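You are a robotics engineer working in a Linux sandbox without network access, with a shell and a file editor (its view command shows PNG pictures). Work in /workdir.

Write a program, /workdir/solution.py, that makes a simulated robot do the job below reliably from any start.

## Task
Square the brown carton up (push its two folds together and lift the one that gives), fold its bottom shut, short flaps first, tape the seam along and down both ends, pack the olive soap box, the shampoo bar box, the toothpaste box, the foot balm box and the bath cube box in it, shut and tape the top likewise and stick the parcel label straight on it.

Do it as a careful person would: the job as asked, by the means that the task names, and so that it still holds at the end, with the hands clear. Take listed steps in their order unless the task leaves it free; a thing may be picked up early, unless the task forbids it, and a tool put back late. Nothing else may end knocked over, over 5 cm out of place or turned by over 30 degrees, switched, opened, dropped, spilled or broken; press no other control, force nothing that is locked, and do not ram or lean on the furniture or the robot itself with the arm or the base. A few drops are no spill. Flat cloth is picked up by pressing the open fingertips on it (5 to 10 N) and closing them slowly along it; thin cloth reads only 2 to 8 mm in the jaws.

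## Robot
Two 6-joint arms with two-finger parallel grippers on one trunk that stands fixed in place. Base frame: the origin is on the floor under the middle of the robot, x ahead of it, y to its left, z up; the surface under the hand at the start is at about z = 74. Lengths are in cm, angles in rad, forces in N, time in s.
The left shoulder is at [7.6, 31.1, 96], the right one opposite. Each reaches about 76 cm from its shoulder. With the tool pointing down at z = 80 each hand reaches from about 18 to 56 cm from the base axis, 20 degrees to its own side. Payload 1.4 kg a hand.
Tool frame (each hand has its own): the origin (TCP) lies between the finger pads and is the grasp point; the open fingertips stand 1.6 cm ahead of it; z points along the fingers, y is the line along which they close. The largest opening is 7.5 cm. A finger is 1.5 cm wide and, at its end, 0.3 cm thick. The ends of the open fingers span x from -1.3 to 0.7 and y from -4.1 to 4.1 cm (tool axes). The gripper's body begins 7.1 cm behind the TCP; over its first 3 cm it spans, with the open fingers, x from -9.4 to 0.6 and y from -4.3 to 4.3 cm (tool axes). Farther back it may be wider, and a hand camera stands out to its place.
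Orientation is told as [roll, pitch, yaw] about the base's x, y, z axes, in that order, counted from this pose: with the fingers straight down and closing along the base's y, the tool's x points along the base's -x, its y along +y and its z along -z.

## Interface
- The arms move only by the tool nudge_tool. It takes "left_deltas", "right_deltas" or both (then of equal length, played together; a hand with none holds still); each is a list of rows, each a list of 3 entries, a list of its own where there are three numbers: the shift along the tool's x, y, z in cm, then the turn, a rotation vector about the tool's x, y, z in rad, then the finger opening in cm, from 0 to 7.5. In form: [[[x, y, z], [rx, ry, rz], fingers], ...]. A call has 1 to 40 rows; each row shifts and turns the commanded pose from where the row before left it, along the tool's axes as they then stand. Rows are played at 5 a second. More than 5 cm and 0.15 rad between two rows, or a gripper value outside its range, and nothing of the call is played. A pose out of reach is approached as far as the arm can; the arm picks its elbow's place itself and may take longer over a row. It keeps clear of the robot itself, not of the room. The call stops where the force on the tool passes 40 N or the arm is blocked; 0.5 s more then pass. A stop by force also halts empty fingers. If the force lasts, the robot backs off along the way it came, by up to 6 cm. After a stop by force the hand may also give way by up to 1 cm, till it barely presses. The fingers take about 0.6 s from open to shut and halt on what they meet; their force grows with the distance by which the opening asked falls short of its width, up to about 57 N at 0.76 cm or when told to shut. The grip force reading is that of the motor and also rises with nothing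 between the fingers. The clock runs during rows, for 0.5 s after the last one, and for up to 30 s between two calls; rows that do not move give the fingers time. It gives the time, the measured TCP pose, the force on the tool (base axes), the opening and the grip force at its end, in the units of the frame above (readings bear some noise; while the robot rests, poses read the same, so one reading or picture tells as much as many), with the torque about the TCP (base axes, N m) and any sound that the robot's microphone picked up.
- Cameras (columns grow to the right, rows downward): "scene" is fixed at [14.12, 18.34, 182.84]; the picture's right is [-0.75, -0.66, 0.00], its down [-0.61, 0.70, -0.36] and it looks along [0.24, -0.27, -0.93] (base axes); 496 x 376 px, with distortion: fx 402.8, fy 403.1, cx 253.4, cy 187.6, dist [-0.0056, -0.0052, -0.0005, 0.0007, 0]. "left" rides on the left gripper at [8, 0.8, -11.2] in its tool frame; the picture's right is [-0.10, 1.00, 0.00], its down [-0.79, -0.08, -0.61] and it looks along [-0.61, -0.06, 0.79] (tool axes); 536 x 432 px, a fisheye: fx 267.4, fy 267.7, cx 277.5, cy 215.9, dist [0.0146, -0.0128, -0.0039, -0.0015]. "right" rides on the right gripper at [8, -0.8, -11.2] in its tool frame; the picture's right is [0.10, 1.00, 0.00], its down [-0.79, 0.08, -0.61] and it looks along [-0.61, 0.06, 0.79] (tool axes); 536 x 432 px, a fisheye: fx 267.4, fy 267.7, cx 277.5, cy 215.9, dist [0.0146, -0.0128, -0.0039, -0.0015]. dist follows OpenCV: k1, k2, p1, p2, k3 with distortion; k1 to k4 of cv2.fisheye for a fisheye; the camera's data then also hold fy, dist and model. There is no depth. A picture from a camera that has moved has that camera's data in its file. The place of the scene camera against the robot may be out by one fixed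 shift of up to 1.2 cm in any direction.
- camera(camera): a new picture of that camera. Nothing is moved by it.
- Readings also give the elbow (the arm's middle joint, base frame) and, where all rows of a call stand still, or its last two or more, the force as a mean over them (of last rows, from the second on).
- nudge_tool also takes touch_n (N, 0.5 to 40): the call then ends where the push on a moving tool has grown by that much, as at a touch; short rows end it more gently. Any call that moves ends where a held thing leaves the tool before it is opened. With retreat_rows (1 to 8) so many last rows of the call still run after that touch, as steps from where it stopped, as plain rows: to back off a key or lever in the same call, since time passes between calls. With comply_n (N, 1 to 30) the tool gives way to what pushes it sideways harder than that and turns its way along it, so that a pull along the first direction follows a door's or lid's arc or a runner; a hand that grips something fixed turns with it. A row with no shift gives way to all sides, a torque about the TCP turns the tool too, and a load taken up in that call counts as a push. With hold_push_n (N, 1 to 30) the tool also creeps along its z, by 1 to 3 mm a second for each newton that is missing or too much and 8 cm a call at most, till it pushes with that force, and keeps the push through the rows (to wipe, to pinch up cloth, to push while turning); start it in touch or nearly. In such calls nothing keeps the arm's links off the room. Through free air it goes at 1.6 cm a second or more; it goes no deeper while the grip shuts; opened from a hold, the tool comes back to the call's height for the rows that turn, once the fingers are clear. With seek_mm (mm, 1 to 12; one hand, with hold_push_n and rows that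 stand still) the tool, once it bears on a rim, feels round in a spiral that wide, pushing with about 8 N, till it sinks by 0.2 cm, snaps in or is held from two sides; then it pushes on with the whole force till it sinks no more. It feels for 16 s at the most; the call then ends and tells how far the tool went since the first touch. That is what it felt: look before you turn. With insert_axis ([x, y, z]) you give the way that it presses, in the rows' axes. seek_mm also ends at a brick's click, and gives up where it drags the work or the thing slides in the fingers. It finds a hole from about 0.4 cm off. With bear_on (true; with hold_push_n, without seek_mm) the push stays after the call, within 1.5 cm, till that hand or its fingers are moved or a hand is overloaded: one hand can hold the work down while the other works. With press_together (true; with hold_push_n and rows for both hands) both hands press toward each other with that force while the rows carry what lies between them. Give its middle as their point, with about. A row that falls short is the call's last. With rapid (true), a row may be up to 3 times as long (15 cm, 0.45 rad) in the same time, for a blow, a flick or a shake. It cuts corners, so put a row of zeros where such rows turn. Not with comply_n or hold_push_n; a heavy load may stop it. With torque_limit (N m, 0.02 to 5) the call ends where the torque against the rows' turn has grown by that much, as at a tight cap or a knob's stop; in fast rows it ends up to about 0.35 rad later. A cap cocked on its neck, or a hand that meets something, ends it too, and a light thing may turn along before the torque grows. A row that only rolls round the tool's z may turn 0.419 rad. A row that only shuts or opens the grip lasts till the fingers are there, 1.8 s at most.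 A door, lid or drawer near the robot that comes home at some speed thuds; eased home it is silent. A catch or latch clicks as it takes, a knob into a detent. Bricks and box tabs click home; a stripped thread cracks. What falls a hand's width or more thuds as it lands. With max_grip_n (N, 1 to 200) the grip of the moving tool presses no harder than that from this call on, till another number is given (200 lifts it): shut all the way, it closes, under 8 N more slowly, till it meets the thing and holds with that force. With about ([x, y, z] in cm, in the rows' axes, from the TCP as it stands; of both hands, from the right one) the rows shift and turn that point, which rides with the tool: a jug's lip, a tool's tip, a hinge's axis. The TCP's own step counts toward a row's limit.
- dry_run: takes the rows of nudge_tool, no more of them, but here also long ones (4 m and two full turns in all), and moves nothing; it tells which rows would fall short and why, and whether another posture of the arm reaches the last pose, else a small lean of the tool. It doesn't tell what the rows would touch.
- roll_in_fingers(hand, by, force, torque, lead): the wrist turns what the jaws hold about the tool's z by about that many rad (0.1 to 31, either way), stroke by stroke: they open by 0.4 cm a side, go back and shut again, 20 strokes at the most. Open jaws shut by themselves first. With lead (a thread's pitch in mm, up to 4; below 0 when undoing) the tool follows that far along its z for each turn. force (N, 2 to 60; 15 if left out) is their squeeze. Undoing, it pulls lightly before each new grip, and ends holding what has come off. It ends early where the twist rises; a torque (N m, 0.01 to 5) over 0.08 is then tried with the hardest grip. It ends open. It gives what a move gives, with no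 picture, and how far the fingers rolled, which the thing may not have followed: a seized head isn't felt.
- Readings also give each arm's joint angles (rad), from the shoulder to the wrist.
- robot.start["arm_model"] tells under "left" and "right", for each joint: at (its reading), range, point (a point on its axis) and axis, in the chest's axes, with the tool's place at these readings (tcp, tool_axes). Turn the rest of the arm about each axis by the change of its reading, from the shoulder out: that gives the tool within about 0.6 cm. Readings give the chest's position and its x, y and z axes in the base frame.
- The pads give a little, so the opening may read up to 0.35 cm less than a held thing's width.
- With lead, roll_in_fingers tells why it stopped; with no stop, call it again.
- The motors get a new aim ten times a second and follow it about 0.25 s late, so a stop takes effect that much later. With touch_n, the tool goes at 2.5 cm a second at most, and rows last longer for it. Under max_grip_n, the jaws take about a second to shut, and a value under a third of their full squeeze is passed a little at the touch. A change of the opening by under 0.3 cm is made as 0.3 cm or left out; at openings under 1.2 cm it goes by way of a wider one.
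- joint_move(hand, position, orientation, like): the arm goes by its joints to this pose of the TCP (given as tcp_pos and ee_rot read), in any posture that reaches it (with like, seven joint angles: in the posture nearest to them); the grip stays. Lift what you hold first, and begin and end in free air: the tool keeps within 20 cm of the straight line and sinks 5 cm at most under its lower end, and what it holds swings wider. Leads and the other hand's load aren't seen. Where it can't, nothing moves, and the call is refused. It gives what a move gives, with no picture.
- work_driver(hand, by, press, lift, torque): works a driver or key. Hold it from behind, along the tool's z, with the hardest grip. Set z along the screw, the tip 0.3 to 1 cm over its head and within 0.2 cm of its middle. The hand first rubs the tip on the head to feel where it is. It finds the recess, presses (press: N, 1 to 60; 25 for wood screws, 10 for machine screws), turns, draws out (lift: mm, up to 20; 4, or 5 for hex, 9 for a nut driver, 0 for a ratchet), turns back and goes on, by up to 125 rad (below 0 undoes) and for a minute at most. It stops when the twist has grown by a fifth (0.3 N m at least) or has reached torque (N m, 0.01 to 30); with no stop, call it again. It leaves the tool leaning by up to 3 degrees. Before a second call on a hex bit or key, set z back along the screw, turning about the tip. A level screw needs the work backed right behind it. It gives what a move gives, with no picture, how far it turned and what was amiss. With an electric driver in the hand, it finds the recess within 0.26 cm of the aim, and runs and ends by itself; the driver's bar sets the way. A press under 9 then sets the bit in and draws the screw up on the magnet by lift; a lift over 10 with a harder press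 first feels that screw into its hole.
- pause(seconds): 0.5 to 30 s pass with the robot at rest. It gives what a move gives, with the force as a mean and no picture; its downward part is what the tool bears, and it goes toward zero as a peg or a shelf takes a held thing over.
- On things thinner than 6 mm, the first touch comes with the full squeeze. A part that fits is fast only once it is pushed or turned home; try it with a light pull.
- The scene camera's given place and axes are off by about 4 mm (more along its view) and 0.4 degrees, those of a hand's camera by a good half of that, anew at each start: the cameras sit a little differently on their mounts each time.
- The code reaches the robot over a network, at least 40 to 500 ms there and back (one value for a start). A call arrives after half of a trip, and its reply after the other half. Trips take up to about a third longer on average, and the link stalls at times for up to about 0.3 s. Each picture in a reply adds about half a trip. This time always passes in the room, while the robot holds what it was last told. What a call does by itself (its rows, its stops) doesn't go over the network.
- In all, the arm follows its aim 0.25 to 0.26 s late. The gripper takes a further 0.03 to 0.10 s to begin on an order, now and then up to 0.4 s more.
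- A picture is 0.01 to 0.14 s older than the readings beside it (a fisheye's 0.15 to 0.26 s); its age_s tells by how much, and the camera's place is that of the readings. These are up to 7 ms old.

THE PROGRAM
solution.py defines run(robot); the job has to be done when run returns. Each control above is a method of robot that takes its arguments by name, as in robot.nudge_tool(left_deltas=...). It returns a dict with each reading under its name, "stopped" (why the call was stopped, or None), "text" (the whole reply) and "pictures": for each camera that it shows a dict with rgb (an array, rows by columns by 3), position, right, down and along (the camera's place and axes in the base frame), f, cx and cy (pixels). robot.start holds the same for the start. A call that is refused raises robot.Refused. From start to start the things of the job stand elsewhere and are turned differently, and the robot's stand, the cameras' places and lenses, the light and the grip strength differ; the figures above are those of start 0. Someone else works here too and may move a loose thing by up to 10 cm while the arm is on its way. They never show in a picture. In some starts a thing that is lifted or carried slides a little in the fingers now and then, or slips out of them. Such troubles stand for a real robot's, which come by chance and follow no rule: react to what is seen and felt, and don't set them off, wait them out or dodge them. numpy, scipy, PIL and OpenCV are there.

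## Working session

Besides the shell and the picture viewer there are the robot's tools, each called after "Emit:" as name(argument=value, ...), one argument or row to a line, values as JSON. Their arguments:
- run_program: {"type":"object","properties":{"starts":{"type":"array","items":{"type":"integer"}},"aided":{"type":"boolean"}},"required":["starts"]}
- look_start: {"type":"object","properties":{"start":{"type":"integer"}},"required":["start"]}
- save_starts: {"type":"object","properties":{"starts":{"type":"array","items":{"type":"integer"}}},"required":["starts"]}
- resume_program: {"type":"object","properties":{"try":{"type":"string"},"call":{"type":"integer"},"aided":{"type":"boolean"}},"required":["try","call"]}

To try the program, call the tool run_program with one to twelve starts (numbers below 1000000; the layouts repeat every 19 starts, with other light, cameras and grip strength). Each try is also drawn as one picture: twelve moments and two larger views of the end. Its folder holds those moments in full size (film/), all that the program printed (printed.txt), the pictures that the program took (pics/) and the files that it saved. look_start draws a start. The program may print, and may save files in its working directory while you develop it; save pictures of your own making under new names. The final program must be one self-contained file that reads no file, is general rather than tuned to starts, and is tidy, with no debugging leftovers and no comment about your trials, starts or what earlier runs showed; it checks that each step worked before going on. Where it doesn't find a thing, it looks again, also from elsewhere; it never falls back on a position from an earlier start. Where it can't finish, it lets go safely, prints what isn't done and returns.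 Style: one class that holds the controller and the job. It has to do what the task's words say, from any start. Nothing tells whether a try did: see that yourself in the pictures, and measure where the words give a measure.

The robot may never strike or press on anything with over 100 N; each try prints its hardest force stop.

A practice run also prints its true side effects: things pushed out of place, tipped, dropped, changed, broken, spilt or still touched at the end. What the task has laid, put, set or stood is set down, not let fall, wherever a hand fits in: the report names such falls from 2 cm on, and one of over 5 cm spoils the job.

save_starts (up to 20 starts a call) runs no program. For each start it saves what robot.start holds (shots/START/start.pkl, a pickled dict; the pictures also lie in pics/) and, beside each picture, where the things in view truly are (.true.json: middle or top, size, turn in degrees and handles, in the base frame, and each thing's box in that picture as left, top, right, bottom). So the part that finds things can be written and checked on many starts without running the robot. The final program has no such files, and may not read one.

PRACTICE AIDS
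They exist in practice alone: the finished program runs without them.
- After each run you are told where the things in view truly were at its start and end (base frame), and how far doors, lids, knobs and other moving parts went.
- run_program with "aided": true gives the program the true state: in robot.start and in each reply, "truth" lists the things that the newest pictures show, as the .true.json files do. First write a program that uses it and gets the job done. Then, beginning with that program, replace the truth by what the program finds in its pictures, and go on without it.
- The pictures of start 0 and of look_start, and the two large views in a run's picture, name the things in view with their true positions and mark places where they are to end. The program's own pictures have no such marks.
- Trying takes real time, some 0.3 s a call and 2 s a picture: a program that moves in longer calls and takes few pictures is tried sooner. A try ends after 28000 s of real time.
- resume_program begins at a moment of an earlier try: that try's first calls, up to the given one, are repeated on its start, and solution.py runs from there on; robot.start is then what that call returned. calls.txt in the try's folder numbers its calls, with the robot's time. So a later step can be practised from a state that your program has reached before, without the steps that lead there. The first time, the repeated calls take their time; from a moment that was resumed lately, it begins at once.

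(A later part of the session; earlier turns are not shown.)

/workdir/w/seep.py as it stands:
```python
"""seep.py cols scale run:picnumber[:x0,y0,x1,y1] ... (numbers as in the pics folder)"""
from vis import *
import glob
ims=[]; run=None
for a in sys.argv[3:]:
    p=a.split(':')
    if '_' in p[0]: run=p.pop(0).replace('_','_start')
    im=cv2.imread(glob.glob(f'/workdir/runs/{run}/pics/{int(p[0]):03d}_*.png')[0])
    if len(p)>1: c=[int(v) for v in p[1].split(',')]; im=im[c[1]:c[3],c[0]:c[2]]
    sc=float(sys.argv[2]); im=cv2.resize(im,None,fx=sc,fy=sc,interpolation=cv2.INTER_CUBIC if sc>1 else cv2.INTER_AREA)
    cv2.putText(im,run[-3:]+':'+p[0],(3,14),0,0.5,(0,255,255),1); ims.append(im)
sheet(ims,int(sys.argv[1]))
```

Emit:
run_program(
  starts=[423,432,434,435,436,437,438,439,440,441,442,443],
  aided=true,
)

```text
start 423: the program ran to its end; ended at 1617 s after 549 calls; force stops 0; side effects: none; picture: runs/124_start423/film.png
truly, at the start (base frame, cm): brown carton middle [44.0, -12.0, 74.2], turned -90.0 degrees; olive soap box middle [44.8, 6.3, 75.5], turned -65.0 degrees; brown carton inside top [39.5, -12.0, 82.3], turned -90.0 degrees; shampoo bar box middle [37.7, 28.2, 75.5], turned -122.0 degrees; toothpaste box middle [54.5, 16.3, 75.5], turned 179.0 degrees; foot balm box middle [66.4, 9.1, 75.8], turned 12.0 degrees; bath cube box middle [59.9, 25.6, 75.6], turned 12.0 degrees; parcel label middle [72.4, -41.0, 81.5], turned -62.0 degrees; brown carton back bottom flap middle [34.9, -28.0, 75.1], turned to 0.0 degrees (shut 90.0, open 0.0); blue tape gun middle [47.9, -46.9, 76.9], turned 16.0 degrees; brown carton back wall middle [44.0, -28.0, 75.1], turned to 178.0 degrees (shut 90.0, open 0.0); brown carton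 back top flap middle [53.1, -28.0, 75.1], turned to 0.0 degrees (shut 90.0, open 0.0); brown carton front bottom flap middle [34.9, -12.0, 74.2], turned to 0.0 degrees (shut 90.0, open 0.0)
truly, at the end (base frame, cm): brown carton middle [44.2, 0.0, 79.2], turned -34.0 degrees; parcel label middle [41.1, -3.4, 84.5], turned 56.0 degrees
truly, parts that move: brown carton back bottom flap turns from 90 (shut) to 0 (open) degrees: 0 at the start, -5.5 to 90.7 on the way, 90 at the end; brown carton back wall turns from 90 (shut) to 0 (open) degrees: 178 at the start, 45 to 178 on the way, 92 at the end; brown carton back top flap turns from 90 (shut) to 0 (open) degrees: 0 at the start, -5.8 to 90.3 on the way, 90.2 at the end; brown carton front bottom flap turns from 90 (shut) to 0 (open) degrees: 0 at the start, -4.5 to 90.7 on the way, 90 at the end; brown carton left bottom flap turns from 90 (shut) to 0 (open) degrees: 0 at the start, -0.2 to 161.8 on the way, 89.9 at the end; brown carton left wall turns from 90 (shut) to 0 (open) degrees: 2 at the start, 2 to 135 on the way, 88 at the end; brown carton left top flap turns from 90 (shut) to 0 (open) degrees: 0 at the start, -1.5 to 161.5 on the way, 98.3 at the end; brown carton front top flap turns from 90 (shut) to 0 (open) degrees: 0 at the start, 0 to 90.5 on the way, 90.3 at the end
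done

start 432: the program ran to its end; ended at 1533 s after 560 calls; force stops 0; side effects: none; picture: runs/124_start432/film.png
truly, at the start (base frame, cm): brown carton middle [28.6, -7.9, 74.2], turned -62.0 degrees; olive soap box middle [51.8, 2.5, 75.5], turned 100.0 degrees; brown carton inside top [24.6, -10.0, 82.3], turned -62.0 degrees; shampoo bar box middle [23.8, 9.3, 75.5], turned 96.0 degrees; toothpaste box middle [31.4, 21.0, 75.5], turned 179.0 degrees; foot balm box middle [55.9, -17.0, 75.8], turned 84.0 degrees; bath cube box middle [48.5, 13.4, 75.6], turned -47.0 degrees; parcel label middle [62.7, -35.2, 81.5], turned -93.0 degrees; brown carton back bottom flap middle [27.9, -26.3, 75.1], turned to 0.0 degrees (shut 90.0, open 0.0); brown carton back wall middle [36.0, -22.1, 75.1], turned to 178.0 degrees (shut 90.0, open 0.0); brown carton front bottom flap middle [20.5, -12.2, 74.2], turned to 0.0 degrees (shut 90.0, open 0.0); brown carton left bottom flap middle [19.2, -8.9, 74.8], turned to 0.0 degrees (shut 90.0, open 0.0); brown carton left wall middle [26.9, -4.8, 74.8], turned to 2.0 degrees (shut 90.0, open 0.0); brown carton back top flap middle [44.1, -17.8, 75.1], turned to 0.0 degrees (shut 90.0, open 0.0); brown carton front top flap middle [36.7, -3.7, 74.2], turned to 0.0 degrees (shut 90.0, open 0.0); brown carton left top flap middle [34.7, -0.8, 74.8], turned to 0.0 degrees (shut 90.0, open 0.0)
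truly, at the end (base frame, cm): brown carton middle [44.3, 0.3, 79.2], turned -33.0 degrees; parcel label middle [41.7, -3.9, 84.5], turned -123.0 degrees; blue tape gun middle [41.0, -47.3, 76.9], turned -1.0 degrees
truly, parts that move: brown carton back bottom flap turns from 90 (shut) to 0 (open) degrees: 0 at the start, -4.6 to 90.6 on the way, 90 at the end; brown carton back wall turns from 90 (shut) to 0 (open) degrees: 178 at the start, 46.4 to 178 on the way, 89.1 at the end; brown carton front bottom flap turns from 90 (shut) to 0 (open) degrees: 0 at the start, -8.6 to 90.6 on the way, 90 at the end; brown carton left bottom flap turns from 90 (shut) to 0 (open) degrees: 0 at the start, -0.3 to 158 on the way, 89.9 at the end; brown carton left wall turns from 90 (shut) to 0 (open) degrees: 2 at the start, 2 to 133.6 on the way, 90.9 at the end; brown carton back top flap turns from 90 (shut) to 0 (open) degrees: 0 at the start, -6 to 90.3 on the way, 90.2 at the end; brown carton front top flap turns from 90 (shut) to 0 (open) degrees: 0 at the start, -1.1 to 90.9 on the way, 90.3 at the end; brown carton left top flap turns from 90 (shut) to 0 (open) degrees: 0 at the start, -1.5 to 159.7 on the way, 97 at the end
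done

start 434: the program ran to its end; ended at 1629 s after 584 calls; force stops 0; side effects: none; picture: runs/124_start434/film.png
truly, at the start (base frame, cm): brown carton middle [48.9, 7.1, 74.2], turned -80.0 degrees; olive soap box middle [66.8, 31.8, 75.5], turned 117.0 degrees; brown carton inside top [44.5, 6.3, 82.3], turned -80.0 degrees; shampoo bar box middle [42.0, 42.5, 75.5], turned -154.0 degrees; toothpaste box middle [71.0, 17.3, 75.5], turned 75.0 degrees; foot balm box middle [37.4, 22.2, 75.8], turned -80.0 degrees; bath cube box middle [47.0, 28.3, 75.6], turned -98.0 degrees; parcel label middle [74.5, -27.7, 81.5], turned -102.0 degrees; brown carton front bottom flap middle [39.9, 5.4, 74.2], turned to 0.0 degrees (shut 90.0, open 0.0); brown carton left bottom flap middle [39.7, 8.9, 74.8], turned to 0.0 degrees (shut 90.0, open 0.0); brown carton back bottom flap middle [42.8, -10.3, 75.1], turned to 0.0 degrees (shut 90.0, open 0.0); brown carton left wall middle [48.2, 10.5, 74.8], turned to 2.0 degrees (shut 90.0, open 0.0); brown carton back wall middle [51.8, -8.7, 75.1], turned to 178.0 degrees (shut 90.0, open 0.0); brown carton left top flap middle [56.8, 12.1, 74.8], turned to 0.0 degrees (shut 90.0, open 0.0); brown carton front top flap middle [57.9, 8.7, 74.2], turned to 0.0 degrees (shut 90.0, open 0.0); brown carton back top flap middle [60.8, -7.0, 75.1], turned to 0.0 degrees (shut 90.0, open 0.0)
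truly, at the end (base frame, cm): brown carton middle [44.2, 0.0, 79.2], turned -33.0 degrees; parcel label middle [42.2, -4.5, 84.5], turned -123.0 degrees
truly, parts that move: brown carton front bottom flap turns from 90 (shut) to 0 (open) degrees: 0 at the start, -8.5 to 91 on the way, 90 at the end; brown carton left bottom flap turns from 90 (shut) to 0 (open) degrees: 0 at the start, 0 to 162.8 on the way, 89.7 at the end; brown carton back bottom flap turns from 90 (shut) to 0 (open) degrees: 0 at the start, -5.9 to 91 on the way, 90 at the end; brown carton left wall turns from 90 (shut) to 0 (open) degrees: 2 at the start, 2 to 133.4 on the way, 88.8 at the end; brown carton back wall turns from 90 (shut) to 0 (open) degrees: 178 at the start, 46.6 to 178 on the way, 91.2 at the end; brown carton left top flap turns from 90 (shut) to 0 (open) degrees: 0 at the start, -0.8 to 162.6 on the way, 98.9 at the end; brown carton front top flap turns from 90 (shut) to 0 (open) degrees: 0 at the start, 0 to 90.7 on the way, 90.3 at the end; brown carton back top flap turns from 90 (shut) to 0 (open) degrees: 0 at the start, -7 to 90.3 on the way, 90.2 at the end
trouble p4 359 the bath cube box has slipped out of the fingers
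done

start 435: the program ran to its end; ended at 1588 s after 567 calls; force stops 0; side effects: none; picture: runs/124_start435/film.png
truly, at the start (base frame, cm): brown carton middle [44.0, -7.0, 74.2], turned -90.0 degrees; olive soap box middle [37.2, 25.6, 75.5], turned -82.0 degrees; brown carton inside top [39.5, -7.0, 82.3], turned -90.0 degrees; shampoo bar box middle [47.0, 14.9, 75.5], turned 52.0 degrees; toothpaste box middle [51.0, 26.6, 75.5], turned 82.0 degrees; foot balm box middle [61.7, 2.4, 75.8], turned -160.0 degrees; bath cube box middle [64.6, 19.1, 75.6], turned -110.0 degrees; parcel label middle [66.0, -35.0, 81.5], turned -90.0 degrees; brown carton left bottom flap middle [35.3, -3.5, 74.8], turned to 0.0 degrees (shut 90.0, open 0.0); brown carton front bottom flap middle [34.9, -7.0, 74.2], turned to 0.0 degrees (shut 90.0, open 0.0); brown carton left wall middle [44.0, -3.5, 74.8], turned to 2.0 degrees (shut 90.0, open 0.0); brown carton back bottom flap middle [34.9, -23.0, 75.1], turned to 0.0 degrees (shut 90.0, open 0.0); brown carton back wall middle [44.0, -23.0, 75.1], turned to 178.0 degrees (shut 90.0, open 0.0); brown carton left top flap middle [52.7, -3.5, 74.8], turned to 0.0 degrees (shut 90.0, open 0.0); brown carton front top flap middle [53.1, -7.0, 74.2], turned to 0.0 degrees (shut 90.0, open 0.0); brown carton back top flap middle [53.1, -23.0, 75.1], turned to 0.0 degrees (shut 90.0, open 0.0)
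truly, at the end (base frame, cm): brown carton middle [43.9, -0.1, 79.2], turned -34.0 degrees; parcel label middle [41.8, -4.4, 84.5], turned -124.0 degrees
truly, parts that move: brown carton left bottom flap turns from 90 (shut) to 0 (open) degrees: 0 at the start, -0.1 to 162 on the way, 89.9 at the end; brown carton front bottom flap turns from 90 (shut) to 0 (open) degrees: 0 at the start, -4.6 to 90.7 on the way, 90 at the end; brown carton left wall turns from 90 (shut) to 0 (open) degrees: 2 at the start, 2 to 133.8 on the way, 88.6 at the end; brown carton back bottom flap turns from 90 (shut) to 0 (open) degrees: 0 at the start, -5.6 to 90.7 on the way, 90 at the end; brown carton back wall turns from 90 (shut) to 0 (open) degrees: 178 at the start, 46.2 to 178 on the way, 91.4 at the end; brown carton left top flap turns from 90 (shut) to 0 (open) degrees: 0 at the start, -1.5 to 160 on the way, 97.3 at the end; brown carton front top flap turns from 90 (shut) to 0 (open) degrees: 0 at the start, -1.6 to 90.6 on the way, 90.3 at the end; brown carton back top flap turns from 90 (shut) to 0 (open) degrees: 0 at the start, -6.6 to 90.4 on the way, 90.2 at the end
done

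start 436: the program ran to its end; ended at 1635 s after 599 calls; force stops 0; side effects: none; picture: runs/124_start436/film.png
truly, at the start (base frame, cm): brown carton middle [29.0, -17.0, 74.2], turned -90.0 degrees; olive soap box middle [19.8, 8.0, 75.5], turned 22.0 degrees; brown carton inside top [24.5, -17.0, 82.3], turned -90.0 degrees; shampoo bar box middle [48.9, 11.4, 75.5], turned -55.0 degrees; toothpaste box middle [22.4, 17.0, 75.5], turned 14.0 degrees; foot balm box middle [52.3, -9.2, 75.8], turned -37.0 degrees; bath cube box middle [38.0, 0.4, 75.6], turned 54.0 degrees; parcel label middle [51.0, -45.0, 81.5], turned -90.0 degrees; brown carton back wall middle [29.0, -33.0, 75.1], turned to 178.0 degrees (shut 90.0, open 0.0); brown carton back top flap middle [38.1, -33.0, 75.1], turned to 0.0 degrees (shut 90.0, open 0.0); brown carton left wall middle [29.0, -13.5, 74.8], turned to 2.0 degrees (shut 90.0, open 0.0); brown carton front top flap middle [38.1, -17.0, 74.2], turned to 0.0 degrees (shut 90.0, open 0.0); brown carton left top flap middle [37.7, -13.5, 74.8], turned to 0.0 degrees (shut 90.0, open 0.0); brown carton back bottom flap middle [19.9, -33.0, 75.1], turned to 0.0 degrees (shut 90.0, open 0.0); brown carton front bottom flap middle [19.9, -17.0, 74.2], turned to 0.0 degrees (shut 90.0, open 0.0); brown carton left bottom flap middle [20.3, -13.5, 74.8], turned to 0.0 degrees (shut 90.0, open 0.0)
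truly, at the end (base frame, cm): brown carton middle [44.2, -0.3, 79.2], turned -34.0 degrees; parcel label middle [42.1, -4.0, 84.5], turned -124.0 degrees; blue tape gun middle [32.7, -59.4, 76.9], turned 10.0 degrees
truly, parts that move: brown carton back wall turns from 90 (shut) to 0 (open) degrees: 178 at the start, 47.7 to 178 on the way, 90.1 at the end; brown carton back top flap turns from 90 (shut) to 0 (open) degrees: 0 at the start, -6 to 90.3 on the way, 90.2 at the end; brown carton left wall turns from 90 (shut) to 0 (open) degrees: 2 at the start, 2 to 132.3 on the way, 89.9 at the end; brown carton front top flap turns from 90 (shut) to 0 (open) degrees: 0 at the start, -0.7 to 90.8 on the way, 90.3 at the end; brown carton left top flap turns from 90 (shut) to 0 (open) degrees: 0 at the start, -1.5 to 161.9 on the way, 98.5 at the end; brown carton back bottom flap turns from 90 (shut) to 0 (open) degrees: 0 at the start, -4.8 to 90.7 on the way, 90 at the end; brown carton front bottom flap turns from 90 (shut) to 0 (open) degrees: 0 at the start, -7.4 to 90.7 on the way, 90 at the end; brown carton left bottom flap turns from 90 (shut) to 0 (open) degrees: 0 at the start, 0 to 159.5 on the way, 90 at the end
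trouble p1 284 the shampoo bar box is not in the fingers
trouble p1 293 the shampoo bar box stands on edge
trouble p4 399 the bath cube box has slipped out of the fingers
done

start 437: the program ran to its end; ended at 1414 s after 547 calls; force stops 0; side effects: none; picture: runs/124_start437/film.png
truly, at the start (base frame, cm): brown carton middle [43.1, -16.4, 74.2], turned -109.0 degrees; olive soap box middle [33.4, 25.3, 75.5], turned 24.0 degrees; brown carton inside top [38.8, -14.9, 82.3], turned -109.0 degrees; shampoo bar box middle [60.9, 8.6, 75.5], turned 154.0 degrees; toothpaste box middle [61.5, 20.3, 75.5], turned -130.0 degrees; foot balm box middle [49.1, 17.6, 75.8], turned 49.0 degrees; bath cube box middle [47.0, 30.0, 75.6], turned -52.0 degrees; parcel label middle [63.9, -34.3, 81.5], turned -98.0 degrees; brown carton left bottom flap middle [35.9, -10.2, 74.8], turned to 0.0 degrees (shut 90.0, open 0.0); brown carton front bottom flap middle [34.4, -13.4, 74.2], turned to 0.0 degrees (shut 90.0, open 0.0); brown carton left wall middle [44.2, -13.0, 74.8], turned to 2.0 degrees (shut 90.0, open 0.0); brown carton back bottom flap middle [29.3, -28.6, 75.1], turned to 0.0 degrees (shut 90.0, open 0.0); brown carton back wall middle [37.9, -31.5, 75.1], turned to 178.0 degrees (shut 90.0, open 0.0); brown carton left top flap middle [52.5, -15.9, 74.8], turned to 0.0 degrees (shut 90.0, open 0.0); brown carton right bottom flap middle [28.5, -32.0, 74.5], turned to -0.0 degrees (shut 90.0, open 0.0); brown carton front top flap middle [51.7, -19.3, 74.2], turned to 0.0 degrees (shut 90.0, open 0.0)
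truly, at the end (base frame, cm): brown carton middle [44.0, -0.5, 79.2], turned -34.0 degrees; parcel label middle [41.4, -4.8, 84.5], turned -125.0 degrees
truly, parts that move: brown carton left bottom flap turns from 90 (shut) to 0 (open) degrees: 0 at the start, -0.9 to 161.5 on the way, 90 at the end; brown carton front bottom flap turns from 90 (shut) to 0 (open) degrees: 0 at the start, -4.3 to 90.8 on the way, 90 at the end; brown carton left wall turns from 90 (shut) to 0 (open) degrees: 2 at the start, 2 to 135 on the way, 90.1 at the end; brown carton back bottom flap turns from 90 (shut) to 0 (open) degrees: 0 at the start, -5.6 to 90.8 on the way, 90 at the end; brown carton back wall turns from 90 (shut) to 0 (open) degrees: 178 at the start, 45 to 178 on the way, 89.9 at the end; brown carton left top flap turns from 90 (shut) to 0 (open) degrees: 0 at the start, -0.6 to 161.4 on the way, 98.1 at the end; brown carton right bottom flap turns from 90 (shut) to 0 (open) degrees: -0 at the start, -0 to 162.3 on the way, 89.7 at the end; brown carton front top flap turns from 90 (shut) to 0 (open) degrees: 0 at the start, -1 to 90.9 on the way, 90.3 at the end
done

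start 438: the program ran to its end; ended at 1556 s after 560 calls; force stops 0; side effects: none; picture: runs/124_start438/film.png
truly, at the start (base frame, cm): brown carton middle [27.8, -8.3, 74.2], turned -92.0 degrees; olive soap box middle [52.7, 16.8, 75.5], turned -159.0 degrees; brown carton inside top [23.3, -8.2, 82.3], turned -92.0 degrees; shampoo bar box middle [22.2, 17.4, 75.5], turned -127.0 degrees; toothpaste box middle [42.9, 14.0, 75.5], turned 101.0 degrees; foot balm box middle [53.2, -6.2, 75.8], turned -11.0 degrees; bath cube box middle [49.7, 33.6, 75.6], turned -122.0 degrees; parcel label middle [58.7, -36.7, 81.5], turned -84.0 degrees; brown carton back wall middle [27.4, -24.3, 75.1], turned to 178.0 degrees (shut 90.0, open 0.0); brown carton back top flap middle [36.5, -24.6, 75.1], turned to 0.0 degrees (shut 90.0, open 0.0); brown carton left wall middle [27.9, -4.8, 74.8], turned to 2.0 degrees (shut 90.0, open 0.0); brown carton front top flap middle [36.9, -8.6, 74.2], turned to 0.0 degrees (shut 90.0, open 0.0); brown carton left top flap middle [36.6, -5.1, 74.8], turned to 0.0 degrees (shut 90.0, open 0.0); brown carton back bottom flap middle [18.2, -24.1, 75.1], turned to 0.0 degrees (shut 90.0, open 0.0); brown carton front bottom flap middle [18.7, -8.1, 74.2], turned to 0.0 degrees (shut 90.0, open 0.0); brown carton left bottom flap middle [19.1, -4.6, 74.8], turned to 0.0 degrees (shut 90.0, open 0.0)
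truly, at the end (base frame, cm): brown carton middle [44.0, 0.0, 79.2], turned -34.0 degrees; parcel label middle [41.6, -3.7, 84.5], turned -123.0 degrees; blue tape gun middle [35.4, -44.7, 76.9], turned 21.0 degrees
truly, parts that move: brown carton back wall turns from 90 (shut) to 0 (open) degrees: 178 at the start, 45.7 to 178 on the way, 90 at the end; brown carton back top flap turns from 90 (shut) to 0 (open) degrees: 0 at the start, -6.3 to 90.3 on the way, 90.2 at the end; brown carton left wall turns from 90 (shut) to 0 (open) degrees: 2 at the start, 2 to 134.3 on the way, 90 at the end; brown carton front top flap turns from 90 (shut) to 0 (open) degrees: 0 at the start, -0.3 to 91.1 on the way, 90.3 at the end; brown carton left top flap turns from 90 (shut) to 0 (open) degrees: 0 at the start, -1.5 to 162 on the way, 98.5 at the end; brown carton back bottom flap turns from 90 (shut) to 0 (open) degrees: 0 at the start, -4.8 to 90.8 on the way, 90 at the end; brown carton front bottom flap turns from 90 (shut) to 0 (open) degrees: 0 at the start, -4.5 to 90.8 on the way, 90 at the end; brown carton left bottom flap turns from 90 (shut) to 0 (open) degrees: 0 at the start, -0.4 to 160.8 on the way, 90 at the end
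trouble room 84 the olive soap box is not in the fingers
done

start 439: the program ran to its end; ended at 1471 s after 557 calls; force stops 0; side effects: none; picture: runs/124_start439/film.png
truly, at the start (base frame, cm): brown carton middle [44.0, 3.0, 74.2], turned -90.0 degrees; olive soap box middle [35.2, 26.6, 75.5], turned -101.0 degrees; brown carton inside top [39.5, 3.0, 82.3], turned -90.0 degrees; shampoo bar box middle [44.3, 42.5, 75.5], turned -156.0 degrees; toothpaste box middle [50.1, 30.3, 75.5], turned -177.0 degrees; foot balm box middle [47.8, 18.9, 75.8], turned -34.0 degrees; bath cube box middle [61.0, 40.5, 75.6], turned 54.0 degrees; parcel label middle [66.0, -25.0, 81.5], turned -90.0 degrees; brown carton back bottom flap middle [34.9, -13.0, 75.1], turned to 0.0 degrees (shut 90.0, open 0.0); brown carton front bottom flap middle [34.9, 3.0, 74.2], turned to 0.0 degrees (shut 90.0, open 0.0); brown carton left bottom flap middle [35.3, 6.5, 74.8], turned to 0.0 degrees (shut 90.0, open 0.0); brown carton back wall middle [44.0, -13.0, 75.1], turned to 178.0 degrees (shut 90.0, open 0.0); brown carton left wall middle [44.0, 6.5, 74.8], turned to 2.0 degrees (shut 90.0, open 0.0); brown carton back top flap middle [53.1, -13.0, 75.1], turned to 0.0 degrees (shut 90.0, open 0.0); brown carton front top flap middle [53.1, 3.0, 74.2], turned to 0.0 degrees (shut 90.0, open 0.0); brown carton left top flap middle [52.7, 6.5, 74.8], turned to 0.0 degrees (shut 90.0, open 0.0)
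truly, at the end (base frame, cm): brown carton middle [44.1, 0.2, 79.2], turned -32.0 degrees; parcel label middle [41.9, -4.0, 84.5], turned -123.0 degrees
truly, parts that move: brown carton back bottom flap turns from 90 (shut) to 0 (open) degrees: 0 at the start, -5.7 to 90.8 on the way, 90 at the end; brown carton front bottom flap turns from 90 (shut) to 0 (open) degrees: 0 at the start, -4.6 to 90.9 on the way, 90 at the end; brown carton left bottom flap turns from 90 (shut) to 0 (open) degrees: 0 at the start, -0.1 to 162.5 on the way, 89.9 at the end; brown carton back wall turns from 90 (shut) to 0 (open) degrees: 178 at the start, 45.4 to 178 on the way, 91.8 at the end; brown carton left wall turns from 90 (shut) to 0 (open) degrees: 2 at the start, 2 to 134.6 on the way, 88.2 at the end; brown carton back top flap turns from 90 (shut) to 0 (open) degrees: 0 at the start, -7.2 to 90.3 on the way, 90.2 at the end; brown carton front top flap turns from 90 (shut) to 0 (open) degrees: 0 at the start, 0 to 90.5 on the way, 90.3 at the end; brown carton left top flap turns from 90 (shut) to 0 (open) degrees: 0 at the start, -0.9 to 162.4 on the way, 98.7 at the end
done

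start 440: the program ran to its end; ended at 1335 s after 514 calls; force stops 0; side effects: none; picture: runs/124_start440/film.png
truly, at the start (base frame, cm): brown carton middle [28.8, -5.6, 74.2], turned -66.0 degrees; olive soap box middle [28.3, 23.9, 75.5], turned -98.0 degrees; brown carton inside top [24.8, -7.4, 82.3], turned -66.0 degrees; shampoo bar box middle [32.6, 46.3, 75.5], turned -104.0 degrees; toothpaste box middle [53.8, 0.1, 75.5], turned 0.0 degrees; foot balm box middle [49.9, 40.3, 75.8], turned 21.0 degrees; bath cube box middle [48.4, 17.4, 75.6], turned -114.0 degrees; parcel label middle [59.5, -30.9, 81.5], turned -114.0 degrees; blue tape gun middle [36.2, -48.5, 76.9], turned 22.0 degrees; brown carton left top flap middle [35.4, 1.1, 74.8], turned to 0.0 degrees (shut 90.0, open 0.0); brown carton right bottom flap middle [28.8, -27.0, 74.5], turned to -0.0 degrees (shut 90.0, open 0.0); brown carton front top flap middle [37.2, -1.9, 74.2], turned to 0.0 degrees (shut 90.0, open 0.0); brown carton left wall middle [27.4, -2.4, 74.8], turned to 2.0 degrees (shut 90.0, open 0.0); brown carton right wall middle [36.8, -23.5, 74.5], turned to 2.0 degrees (shut 90.0, open 0.0); brown carton back bottom flap middle [27.0, -23.9, 75.1], turned to 0.0 degrees (shut 90.0, open 0.0); brown carton back wall middle [35.3, -20.2, 75.1], turned to 178.0 degrees (shut 90.0, open 0.0)
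truly, at the end (base frame, cm): brown carton middle [44.1, 0.1, 79.2], turned -35.0 degrees; parcel label middle [41.6, -4.9, 84.5], turned -125.0 degrees; blue tape gun middle [35.6, -48.9, 76.9], turned 22.0 degrees
truly, parts that move: brown carton left top flap turns from 90 (shut) to 0 (open) degrees: 0 at the start, -1.3 to 160.2 on the way, 97.3 at the end; brown carton right bottom flap turns from 90 (shut) to 0 (open) degrees: -0 at the start, -0 to 161.4 on the way, 89.7 at the end; brown carton front top flap turns from 90 (shut) to 0 (open) degrees: 0 at the start, 0 to 90.7 on the way, 90.3 at the end; brown carton left wall turns from 90 (shut) to 0 (open) degrees: 2 at the start, 2 to 133.8 on the way, 89.1 at the end; brown carton right wall turns from 90 (shut) to 0 (open) degrees: 2 at the start, 2 to 133.8 on the way, 89.1 at the end; brown carton back bottom flap turns from 90 (shut) to 0 (open) degrees: 0 at the start, -4.7 to 90.7 on the way, 90 at the end; brown carton back wall turns from 90 (shut) to 0 (open) degrees: 178 at the start, 46.2 to 178 on the way, 90.9 at the end; brown carton left bottom flap turns from 90 (shut) to 0 (open) degrees: 0 at the start, -0.1 to 162.3 on the way, 90 at the end
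done

start 441: the program ran to its end; ended at 1276 s after 532 calls; force stops 0; side effects: none; picture: runs/124_start441/film.png
truly, at the start (base frame, cm): brown carton middle [34.8, -8.5, 74.2], turned -82.0 degrees; olive soap box middle [30.2, 10.1, 75.5], turned 96.0 degrees; brown carton inside top [30.4, -9.2, 82.3], turned -82.0 degrees; shampoo bar box middle [34.7, 20.8, 75.5], turned -177.0 degrees; toothpaste box middle [57.1, 4.9, 75.5], turned -29.0 degrees; foot balm box middle [36.3, 31.1, 75.8], turned 107.0 degrees; bath cube box middle [63.8, 17.7, 75.6], turned -143.0 degrees; parcel label middle [61.6, -34.8, 81.5], turned -91.0 degrees; brown carton back wall middle [37.2, -24.3, 75.1], turned to 178.0 degrees (shut 90.0, open 0.0); brown carton back top flap middle [46.2, -23.0, 75.1], turned to 0.0 degrees (shut 90.0, open 0.0); brown carton back bottom flap middle [28.1, -25.7, 75.1], turned to 0.0 degrees (shut 90.0, open 0.0); brown carton left wall middle [34.3, -5.1, 74.8], turned to 2.0 degrees (shut 90.0, open 0.0); brown carton front top flap middle [43.9, -7.2, 74.2], turned to 0.0 degrees (shut 90.0, open 0.0); brown carton front bottom flap middle [25.8, -9.9, 74.2], turned to 0.0 degrees (shut 90.0, open 0.0); brown carton left top flap middle [43.0, -3.8, 74.8], turned to 0.0 degrees (shut 90.0, open 0.0); brown carton left bottom flap middle [25.7, -6.3, 74.8], turned to 0.0 degrees (shut 90.0, open 0.0)
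truly, at the end (base frame, cm): brown carton middle [44.0, -0.6, 79.2], turned -34.0 degrees; parcel label middle [41.8, -4.5, 84.5], turned -123.0 degrees
truly, parts that move: brown carton back wall turns from 90 (shut) to 0 (open) degrees: 178 at the start, 46.5 to 178 on the way, 90.8 at the end; brown carton back top flap turns from 90 (shut) to 0 (open) degrees: 0 at the start, -7.2 to 90.3 on the way, 90.2 at the end; brown carton back bottom flap turns from 90 (shut) to 0 (open) degrees: 0 at the start, -5.2 to 90.8 on the way, 90 at the end; brown carton left wall turns from 90 (shut) to 0 (open) degrees: 2 at the start, 2 to 133.5 on the way, 89.2 at the end; brown carton front top flap turns from 90 (shut) to 0 (open) degrees: 0 at the start, -0.4 to 90.7 on the way, 90.3 at the end; brown carton front bottom flap turns from 90 (shut) to 0 (open) degrees: 0 at the start, -3.7 to 90.8 on the way, 90 at the end; brown carton left top flap turns from 90 (shut) to 0 (open) degrees: 0 at the start, -0.2 to 162.5 on the way, 98.8 at the end; brown carton left bottom flap turns from 90 (shut) to 0 (open) degrees: 0 at the start, 0 to 161.4 on the way, 90 at the end
done

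start 442: the program ran to its end; ended at 1550 s after 567 calls; force stops 0; side effects: none; picture: runs/124_start442/film.png
truly, at the start (base frame, cm): brown carton middle [44.0, -12.0, 74.2], turned -90.0 degrees; olive soap box middle [44.8, 6.4, 75.5], turned -65.0 degrees; brown carton inside top [39.5, -12.0, 82.3], turned -90.0 degrees; shampoo bar box middle [37.7, 28.2, 75.5], turned -122.0 degrees; toothpaste box middle [54.5, 16.3, 75.5], turned 179.0 degrees; foot balm box middle [66.4, 9.2, 75.8], turned 12.0 degrees; bath cube box middle [59.9, 25.6, 75.6], turned 12.0 degrees; parcel label middle [72.4, -41.0, 81.5], turned -62.0 degrees; brown carton left bottom flap middle [35.3, -8.5, 74.8], turned to 0.0 degrees (shut 90.0, open 0.0); brown carton front bottom flap middle [34.9, -12.0, 74.2], turned to 0.0 degrees (shut 90.0, open 0.0); brown carton left wall middle [44.0, -8.5, 74.8], turned to 2.0 degrees (shut 90.0, open 0.0); brown carton back bottom flap middle [34.9, -28.0, 75.1], turned to 0.0 degrees (shut 90.0, open 0.0); brown carton back wall middle [44.0, -28.0, 75.1], turned to 178.0 degrees (shut 90.0, open 0.0); brown carton left top flap middle [52.7, -8.5, 74.8], turned to 0.0 degrees (shut 90.0, open 0.0); brown carton front top flap middle [53.1, -12.0, 74.2], turned to 0.0 degrees (shut 90.0, open 0.0); brown carton back top flap middle [53.1, -28.0, 75.1], turned to 0.0 degrees (shut 90.0, open 0.0)
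truly, at the end (base frame, cm): brown carton middle [44.2, 0.1, 79.2], turned -32.0 degrees; parcel label middle [40.8, -3.7, 84.5], turned 58.0 degrees
truly, parts that move: brown carton left bottom flap turns from 90 (shut) to 0 (open) degrees: 0 at the start, -0.4 to 161.6 on the way, 89.9 at the end; brown carton front bottom flap turns from 90 (shut) to 0 (open) degrees: 0 at the start, -4.4 to 90.6 on the way, 90 at the end; brown carton left wall turns from 90 (shut) to 0 (open) degrees: 2 at the start, 2 to 134.5 on the way, 90.9 at the end; brown carton back bottom flap turns from 90 (shut) to 0 (open) degrees: 0 at the start, -4.9 to 90.7 on the way, 90 at the end; brown carton back wall turns from 90 (shut) to 0 (open) degrees: 178 at the start, 45.5 to 178 on the way, 89.1 at the end; brown carton left top flap turns from 90 (shut) to 0 (open) degrees: 0 at the start, -1.6 to 161.5 on the way, 98.2 at the end; brown carton front top flap turns from 90 (shut) to 0 (open) degrees: 0 at the start, 0 to 91.2 on the way, 90.3 at the end; brown carton back top flap turns from 90 (shut) to 0 (open) degrees: 0 at the start, -6.3 to 90.3 on the way, 90.2 at the end
trouble p5 368 the toothpaste box has been moved
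done

start 443: the program ran to its end; ended at 1630 s after 593 calls; force stops 0; side effects: none; picture: runs/124_start443/film.png
truly, at the start (base frame, cm): brown carton middle [47.4, -10.2, 74.2], turned -113.0 degrees; olive soap box middle [32.1, 18.6, 75.5], turned 82.0 degrees; brown carton inside top [43.3, -8.5, 82.3], turned -113.0 degrees; shampoo bar box middle [45.4, 20.6, 75.5], turned -57.0 degrees; toothpaste box middle [60.6, 16.3, 75.5], turned 8.0 degrees; foot balm box middle [68.0, -8.0, 75.8], turned 33.0 degrees; bath cube box middle [45.4, 34.0, 75.6], turned 52.0 degrees; parcel label middle [72.0, -36.4, 81.5], turned -106.0 degrees; blue tape gun middle [44.6, -49.2, 76.9], turned 7.0 degrees; brown carton left bottom flap middle [40.7, -3.6, 74.8], turned to 0.0 degrees (shut 90.0, open 0.0); brown carton front bottom flap middle [39.0, -6.7, 74.2], turned to 0.0 degrees (shut 90.0, open 0.0); brown carton right wall middle [39.9, -28.2, 74.5], turned to 2.0 degrees (shut 90.0, open 0.0); brown carton right top flap middle [47.9, -31.5, 74.5], turned to -0.0 degrees (shut 90.0, open 0.0); brown carton left wall middle [48.8, -6.9, 74.8], turned to 2.0 degrees (shut 90.0, open 0.0); brown carton right bottom flap middle [31.8, -24.8, 74.5], turned to -0.0 degrees (shut 90.0, open 0.0); brown carton back wall middle [41.2, -24.9, 75.1], turned to 178.0 degrees (shut 90.0, open 0.0)
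truly, at the end (base frame, cm): brown carton middle [44.4, -0.7, 79.2], turned -35.0 degrees; parcel label middle [41.8, -4.5, 84.5], turned -126.0 degrees
truly, parts that move: brown carton left bottom flap turns from 90 (shut) to 0 (open) degrees: 0 at the start, -0.4 to 160.7 on the way, 90 at the end; brown carton front bottom flap turns from 90 (shut) to 0 (open) degrees: 0 at the start, -8.1 to 90.5 on the way, 90 at the end; brown carton right wall turns from 90 (shut) to 0 (open) degrees: 2 at the start, 2 to 131.9 on the way, 87.6 at the end; brown carton right top flap turns from 90 (shut) to 0 (open) degrees: -0 at the start, -0 to 112.5 on the way, 90 at the end; brown carton left wall turns from 90 (shut) to 0 (open) degrees: 2 at the start, 2 to 131.9 on the way, 87.6 at the end; brown carton right bottom flap turns from 90 (shut) to 0 (open) degrees: -0 at the start, -0.1 to 159.3 on the way, 89.7 at the end; brown carton back wall turns from 90 (shut) to 0 (open) degrees: 178 at the start, 48.1 to 178 on the way, 92.4 at the end; brown carton back bottom flap turns from 90 (shut) to 0 (open) degrees: 0 at the start, -5.5 to 90.5 on the way, 90 at the end
trouble room 61 the gun has slipped out of the fingers
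trouble p1 302 the shampoo bar box has slipped out of the fingers
done
```

```bash
cd /workdir; rm -rf /tmp/src_124; cp -r src /tmp/src_124; for d in runs/124_*; do echo -n "${d: -3} "; grep -h "^   changed" $d/log.txt | awk '{printf "%s/%s ", $2, $3}'; grep -h "^   changed" $d/log.txt | tail -1 | cut -d'(' -f2; done; sed -n '/^== p4/,/^== p5/p' runs/124_start423/log.txt | cut -c1-200; grep -h "toothpa" runs/124_start423/log.txt | cut -c1-160 | head -40
```

```text
423 0.0/19.25 3.75/38.75 0.0/26.0 0.0/25.75 14.0/39.5 -10.5 -8.0 -3.5 1.0 10.5)
432 0.0/20.5 6.0/37.25 0.0/25.75 0.0/23.5 23.75/37.25 -10.5 -7.5 -3.0 1.2 10.5)
434 0.0/22.75 3.5/36.5 0.0/24.5 0.0/0.0 0.0/28.25 23.0/42.75 -10.5 -7.5 -3.0 1.5 10.5)
435 0.0/18.5 5.75/34.5 0.0/26.0 0.0/24.75 19.25/36.25 -10.5 -8.0 -3.5 0.9 4.5)
436 0.0/0.0 0.0/21.25 0.0/34.75 0.0/25.5 0.0/0.0 0.0/27.0 32.25/34.25 -10.5 -7.5 -2.5 1.5 10.5)
437 0.0/22.25 1.75/35.25 0.0/25.75 0.0/30.25 23.0/42.5 -10.5 -7.5 -2.5 1.5 10.5)
438 0.0/17.75 0.5/34.25 0.0/27.25 0.0/25.25 11.0/39.5 -10.5 -8.0 -3.5 0.5 4.5)
439 0.0/19.25 8.75/31.0 0.0/26.25 0.0/26.25 20.0/35.25 -10.5 -7.5 -3.5 0.5 3.5)
440 0.0/18.25 3.5/34.25 0.0/26.25 0.0/24.5 12.5/39.0 -10.5 -8.0 -3.5 1.0 4.0)
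441 0.0/21.0 2.0/33.0 0.0/29.0 0.0/24.0 18.5/40.5 -10.5 -8.0 -3.5 1.5 10.5)
442 0.0/20.0 10.75/29.75 0.0/28.0 0.0/24.0 11.5/0.25 12.5/43.75 -10.5 -8.5 -4.0 0.5 4.0)
443 0.0/0.0 0.0/20.75 4.5/31.5 0.0/24.75 0.0/29.75 30.75/34.75 -10.5 -7.5 -2.5 1.5 10.5)
== p4 call 351 t=1070
   cpu 145
      top 1 (0.05 0.05)
   SEE[352] (39.1 0.2 79.3) yaw -40 sh 90 fl (0 -2 -3 5) agree 0.94 sup 0.67 (1.11) | err (0.2 -0.3) yaw 1.6 sh 0.2  [44.4, 6.6, 79.2] | exp (-0.0 -0.0) 0 -0
   choose pack the toothpaste box [(-1.03, 'left', ((2, -20, 0), 0, 0))]
      clear ['0.9 l0 (-1 4 -6)', '0.9 l0 (-1 4 -6)', '0.9 l0 (-1 4 -6)', '1.8 l0 (-1 4 -4)', '3.2 l0 (-0 3 -2)', '5.3 l0 (0 3 1)'] tcp (-3.7 3.0 3.1)
   find[356h] toothpa 0.00/1.00/(-0.1) (40 43 21) err (-0.5 0.4 0.7)
  T358 picked toothpaste box wall=88 fbf=90 ftf=1 lbf=90 ltf=-2 ([44.4, 6.6, 79.2], -42.0, 90) 
       l: e=(-0.1 0.1 -0.3) f=(-0.6 -0.1 2.3) g=3.54 
      still (1.00 0.60)
  T366 set toothpaste box wall=88 bbf=90 btf=-1 fbf=90 ftf=1 lbf=90 rbf=90 ([44.4, 6.6, 79.2], -42.0, 90) 
       l: e=(0.0 0.1 0.3) f=(0.9 -0.0 -1.2) g=3.54 
      top 1 (0.05 0.05)
   SEE[370] (39.1 0.2 79.3) yaw -40 sh 90 fl (0 -1 -3 5) agree 0.94 sup 0.67 (1.11) | err (0.2 -0.3) yaw 1.6 sh 0.2  [44.4, 6.6, 79.2] | exp (-0.0 0.0) 0 -0
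   changed 14.0 39.5 (-10.5 -8.0 -3.5 1.0 10.5)
  T374 packed wall=0  ([44.4, 6.6, 79.2], -42.0, 90) 
        olive so (0.6 4.3 2.1) yaw 1 tilt 3 [74.4, 77.8]
        shampoo  (-6.7 3.8 2.2) yaw 87 tilt 0 [74.7, 77.7]
        toothpas (-3.4 3.5 5.2) yaw -1 tilt 0 [77.7, 80.8]
        foot bal (-6.6 -3.3 2.5) yaw -4 tilt 0 [74.7, 78.3]
        bath cub (0.9 -1.7 2.2) yaw -4 tilt 3 [74.4, 78.0]
== p5 call 374 t=1141
   find[3s] toothpa 0.84/1.00/(0.0) (54 17 -1) err (-0.7 0.8 -0.1)
   find[50s] toothpa 0.82/1.00/(0.0) (54 17 -1) err (-0.1 0.4 -0.1)
   choose move the toothpaste box [(-1.05, 'left', ((2, -20, 0), ((39.5, 42.5, 75.5), 0), 0))]
   find[73h] toothpa 0.00/1.00/(-0.1) (54 16 -1) err (-0.2 0.2 -0.2)
  T75 picked toothpaste box wall=2  ([44.0, -12.0, 74.2], -90.0, 0) 
   laid[80] toothpa (40 42 20) err (-0.6 0.1 0.5)
   choose pack the toothpaste box [(-1.03, 'left', ((2, -20, 0), 0, 0))]
   find[356h] toothpa 0.00/1.00/(-0.1) (40 43 21) err (-0.5 0.4 0.7)
  T358 picked toothpaste box wall=88 fbf=90 ftf=1 lbf=90 ltf=-2 ([44.4, 6.6, 79.2], -42.0, 90) 
  T366 set toothpaste box wall=88 bbf=90 btf=-1 fbf=90 ftf=1 lbf=90 rbf=90 ([44.4, 6.6, 79.2], -42.0, 90) 
        toothpas (-3.4 3.5 5.2) yaw -1 tilt 0 [77.7, 80.8]
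   ** MOVED[379] toothpaste box [43.9, 0.6, 79.2] 140.0 -> [44.6, -7.3, 79.3] 91.0 hand 14
```

```bash
cd /workdir; ls runs/124_start423/pics | grep png | sed 's/.png//' | awk -F_ '$1>345 && $1<385' | tr '\n' ' '; sed -n 384,402p runs/123_start423/calls.txt | tr '\n' ';'; echo; sed -n 352,372p runs/124_start423/calls.txt | tr '\n' ';'; cat w/see.py | head -5
```

```text
346_left 351_scene 360_scene 362_left 364_left 365_scene 367_left 369_left 374_scene 383_scene 384 1149.1 s camera;385 1157.7 s nudge_tool;386 1158.1 s camera;387 1160.0 s nudge_tool;388 1163.1 s nudge_tool;389 1167.6 s nudge_tool;390 1169.2 s nudge_tool;391 1170.9 s nudge_tool;392 1178.5 s nudge_tool;393 1179.0 s camera;394 1186.0 s nudge_tool;395 1186.4 s camera;396 1190.2 s nudge_tool;397 1192.0 s nudge_tool;398 1193.7 s nudge_tool;399 1198.8 s nudge_tool;400 1199.2 s camera;401 1211.0 s nudge_tool;402 1211.4 s camera;
352 1070.9 s camera;353 1080.2 s nudge_tool;354 1080.7 s camera;355 1090.8 s nudge_tool;356 1091.2 s camera;357 1093.5 s nudge_tool;358 1098.2 s nudge_tool;359 1100.0 s nudge_tool;360 1104.7 s nudge_tool;361 1105.1 s camera;362 1107.0 s nudge_tool;363 1108.4 s nudge_tool;364 1109.9 s nudge_tool;365 1111.2 s nudge_tool;366 1112.4 s nudge_tool;367 1114.1 s nudge_tool;368 1116.5 s nudge_tool;369 1122.4 s nudge_tool;370 1122.9 s camera;371 1132.1 s nudge_tool;372 1132.6 s camera;"""see.py cols scale run:call[:x0,y0,x1,y1] ... (run may be left out after the first)"""
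from vis import *
ims=[]; run=None
for a in sys.argv[3:]:
    p=a.split(':')
```

```bash
cd /workdir; w/py seep.py 3 1.6 123_423:387:150,20,420,260 392:130,70,400,310 401:130,70,400,310 124_423:346:150,20,420,260 351:130,70,400,310 360:130,70,400,310
```

```text
(no output)
```

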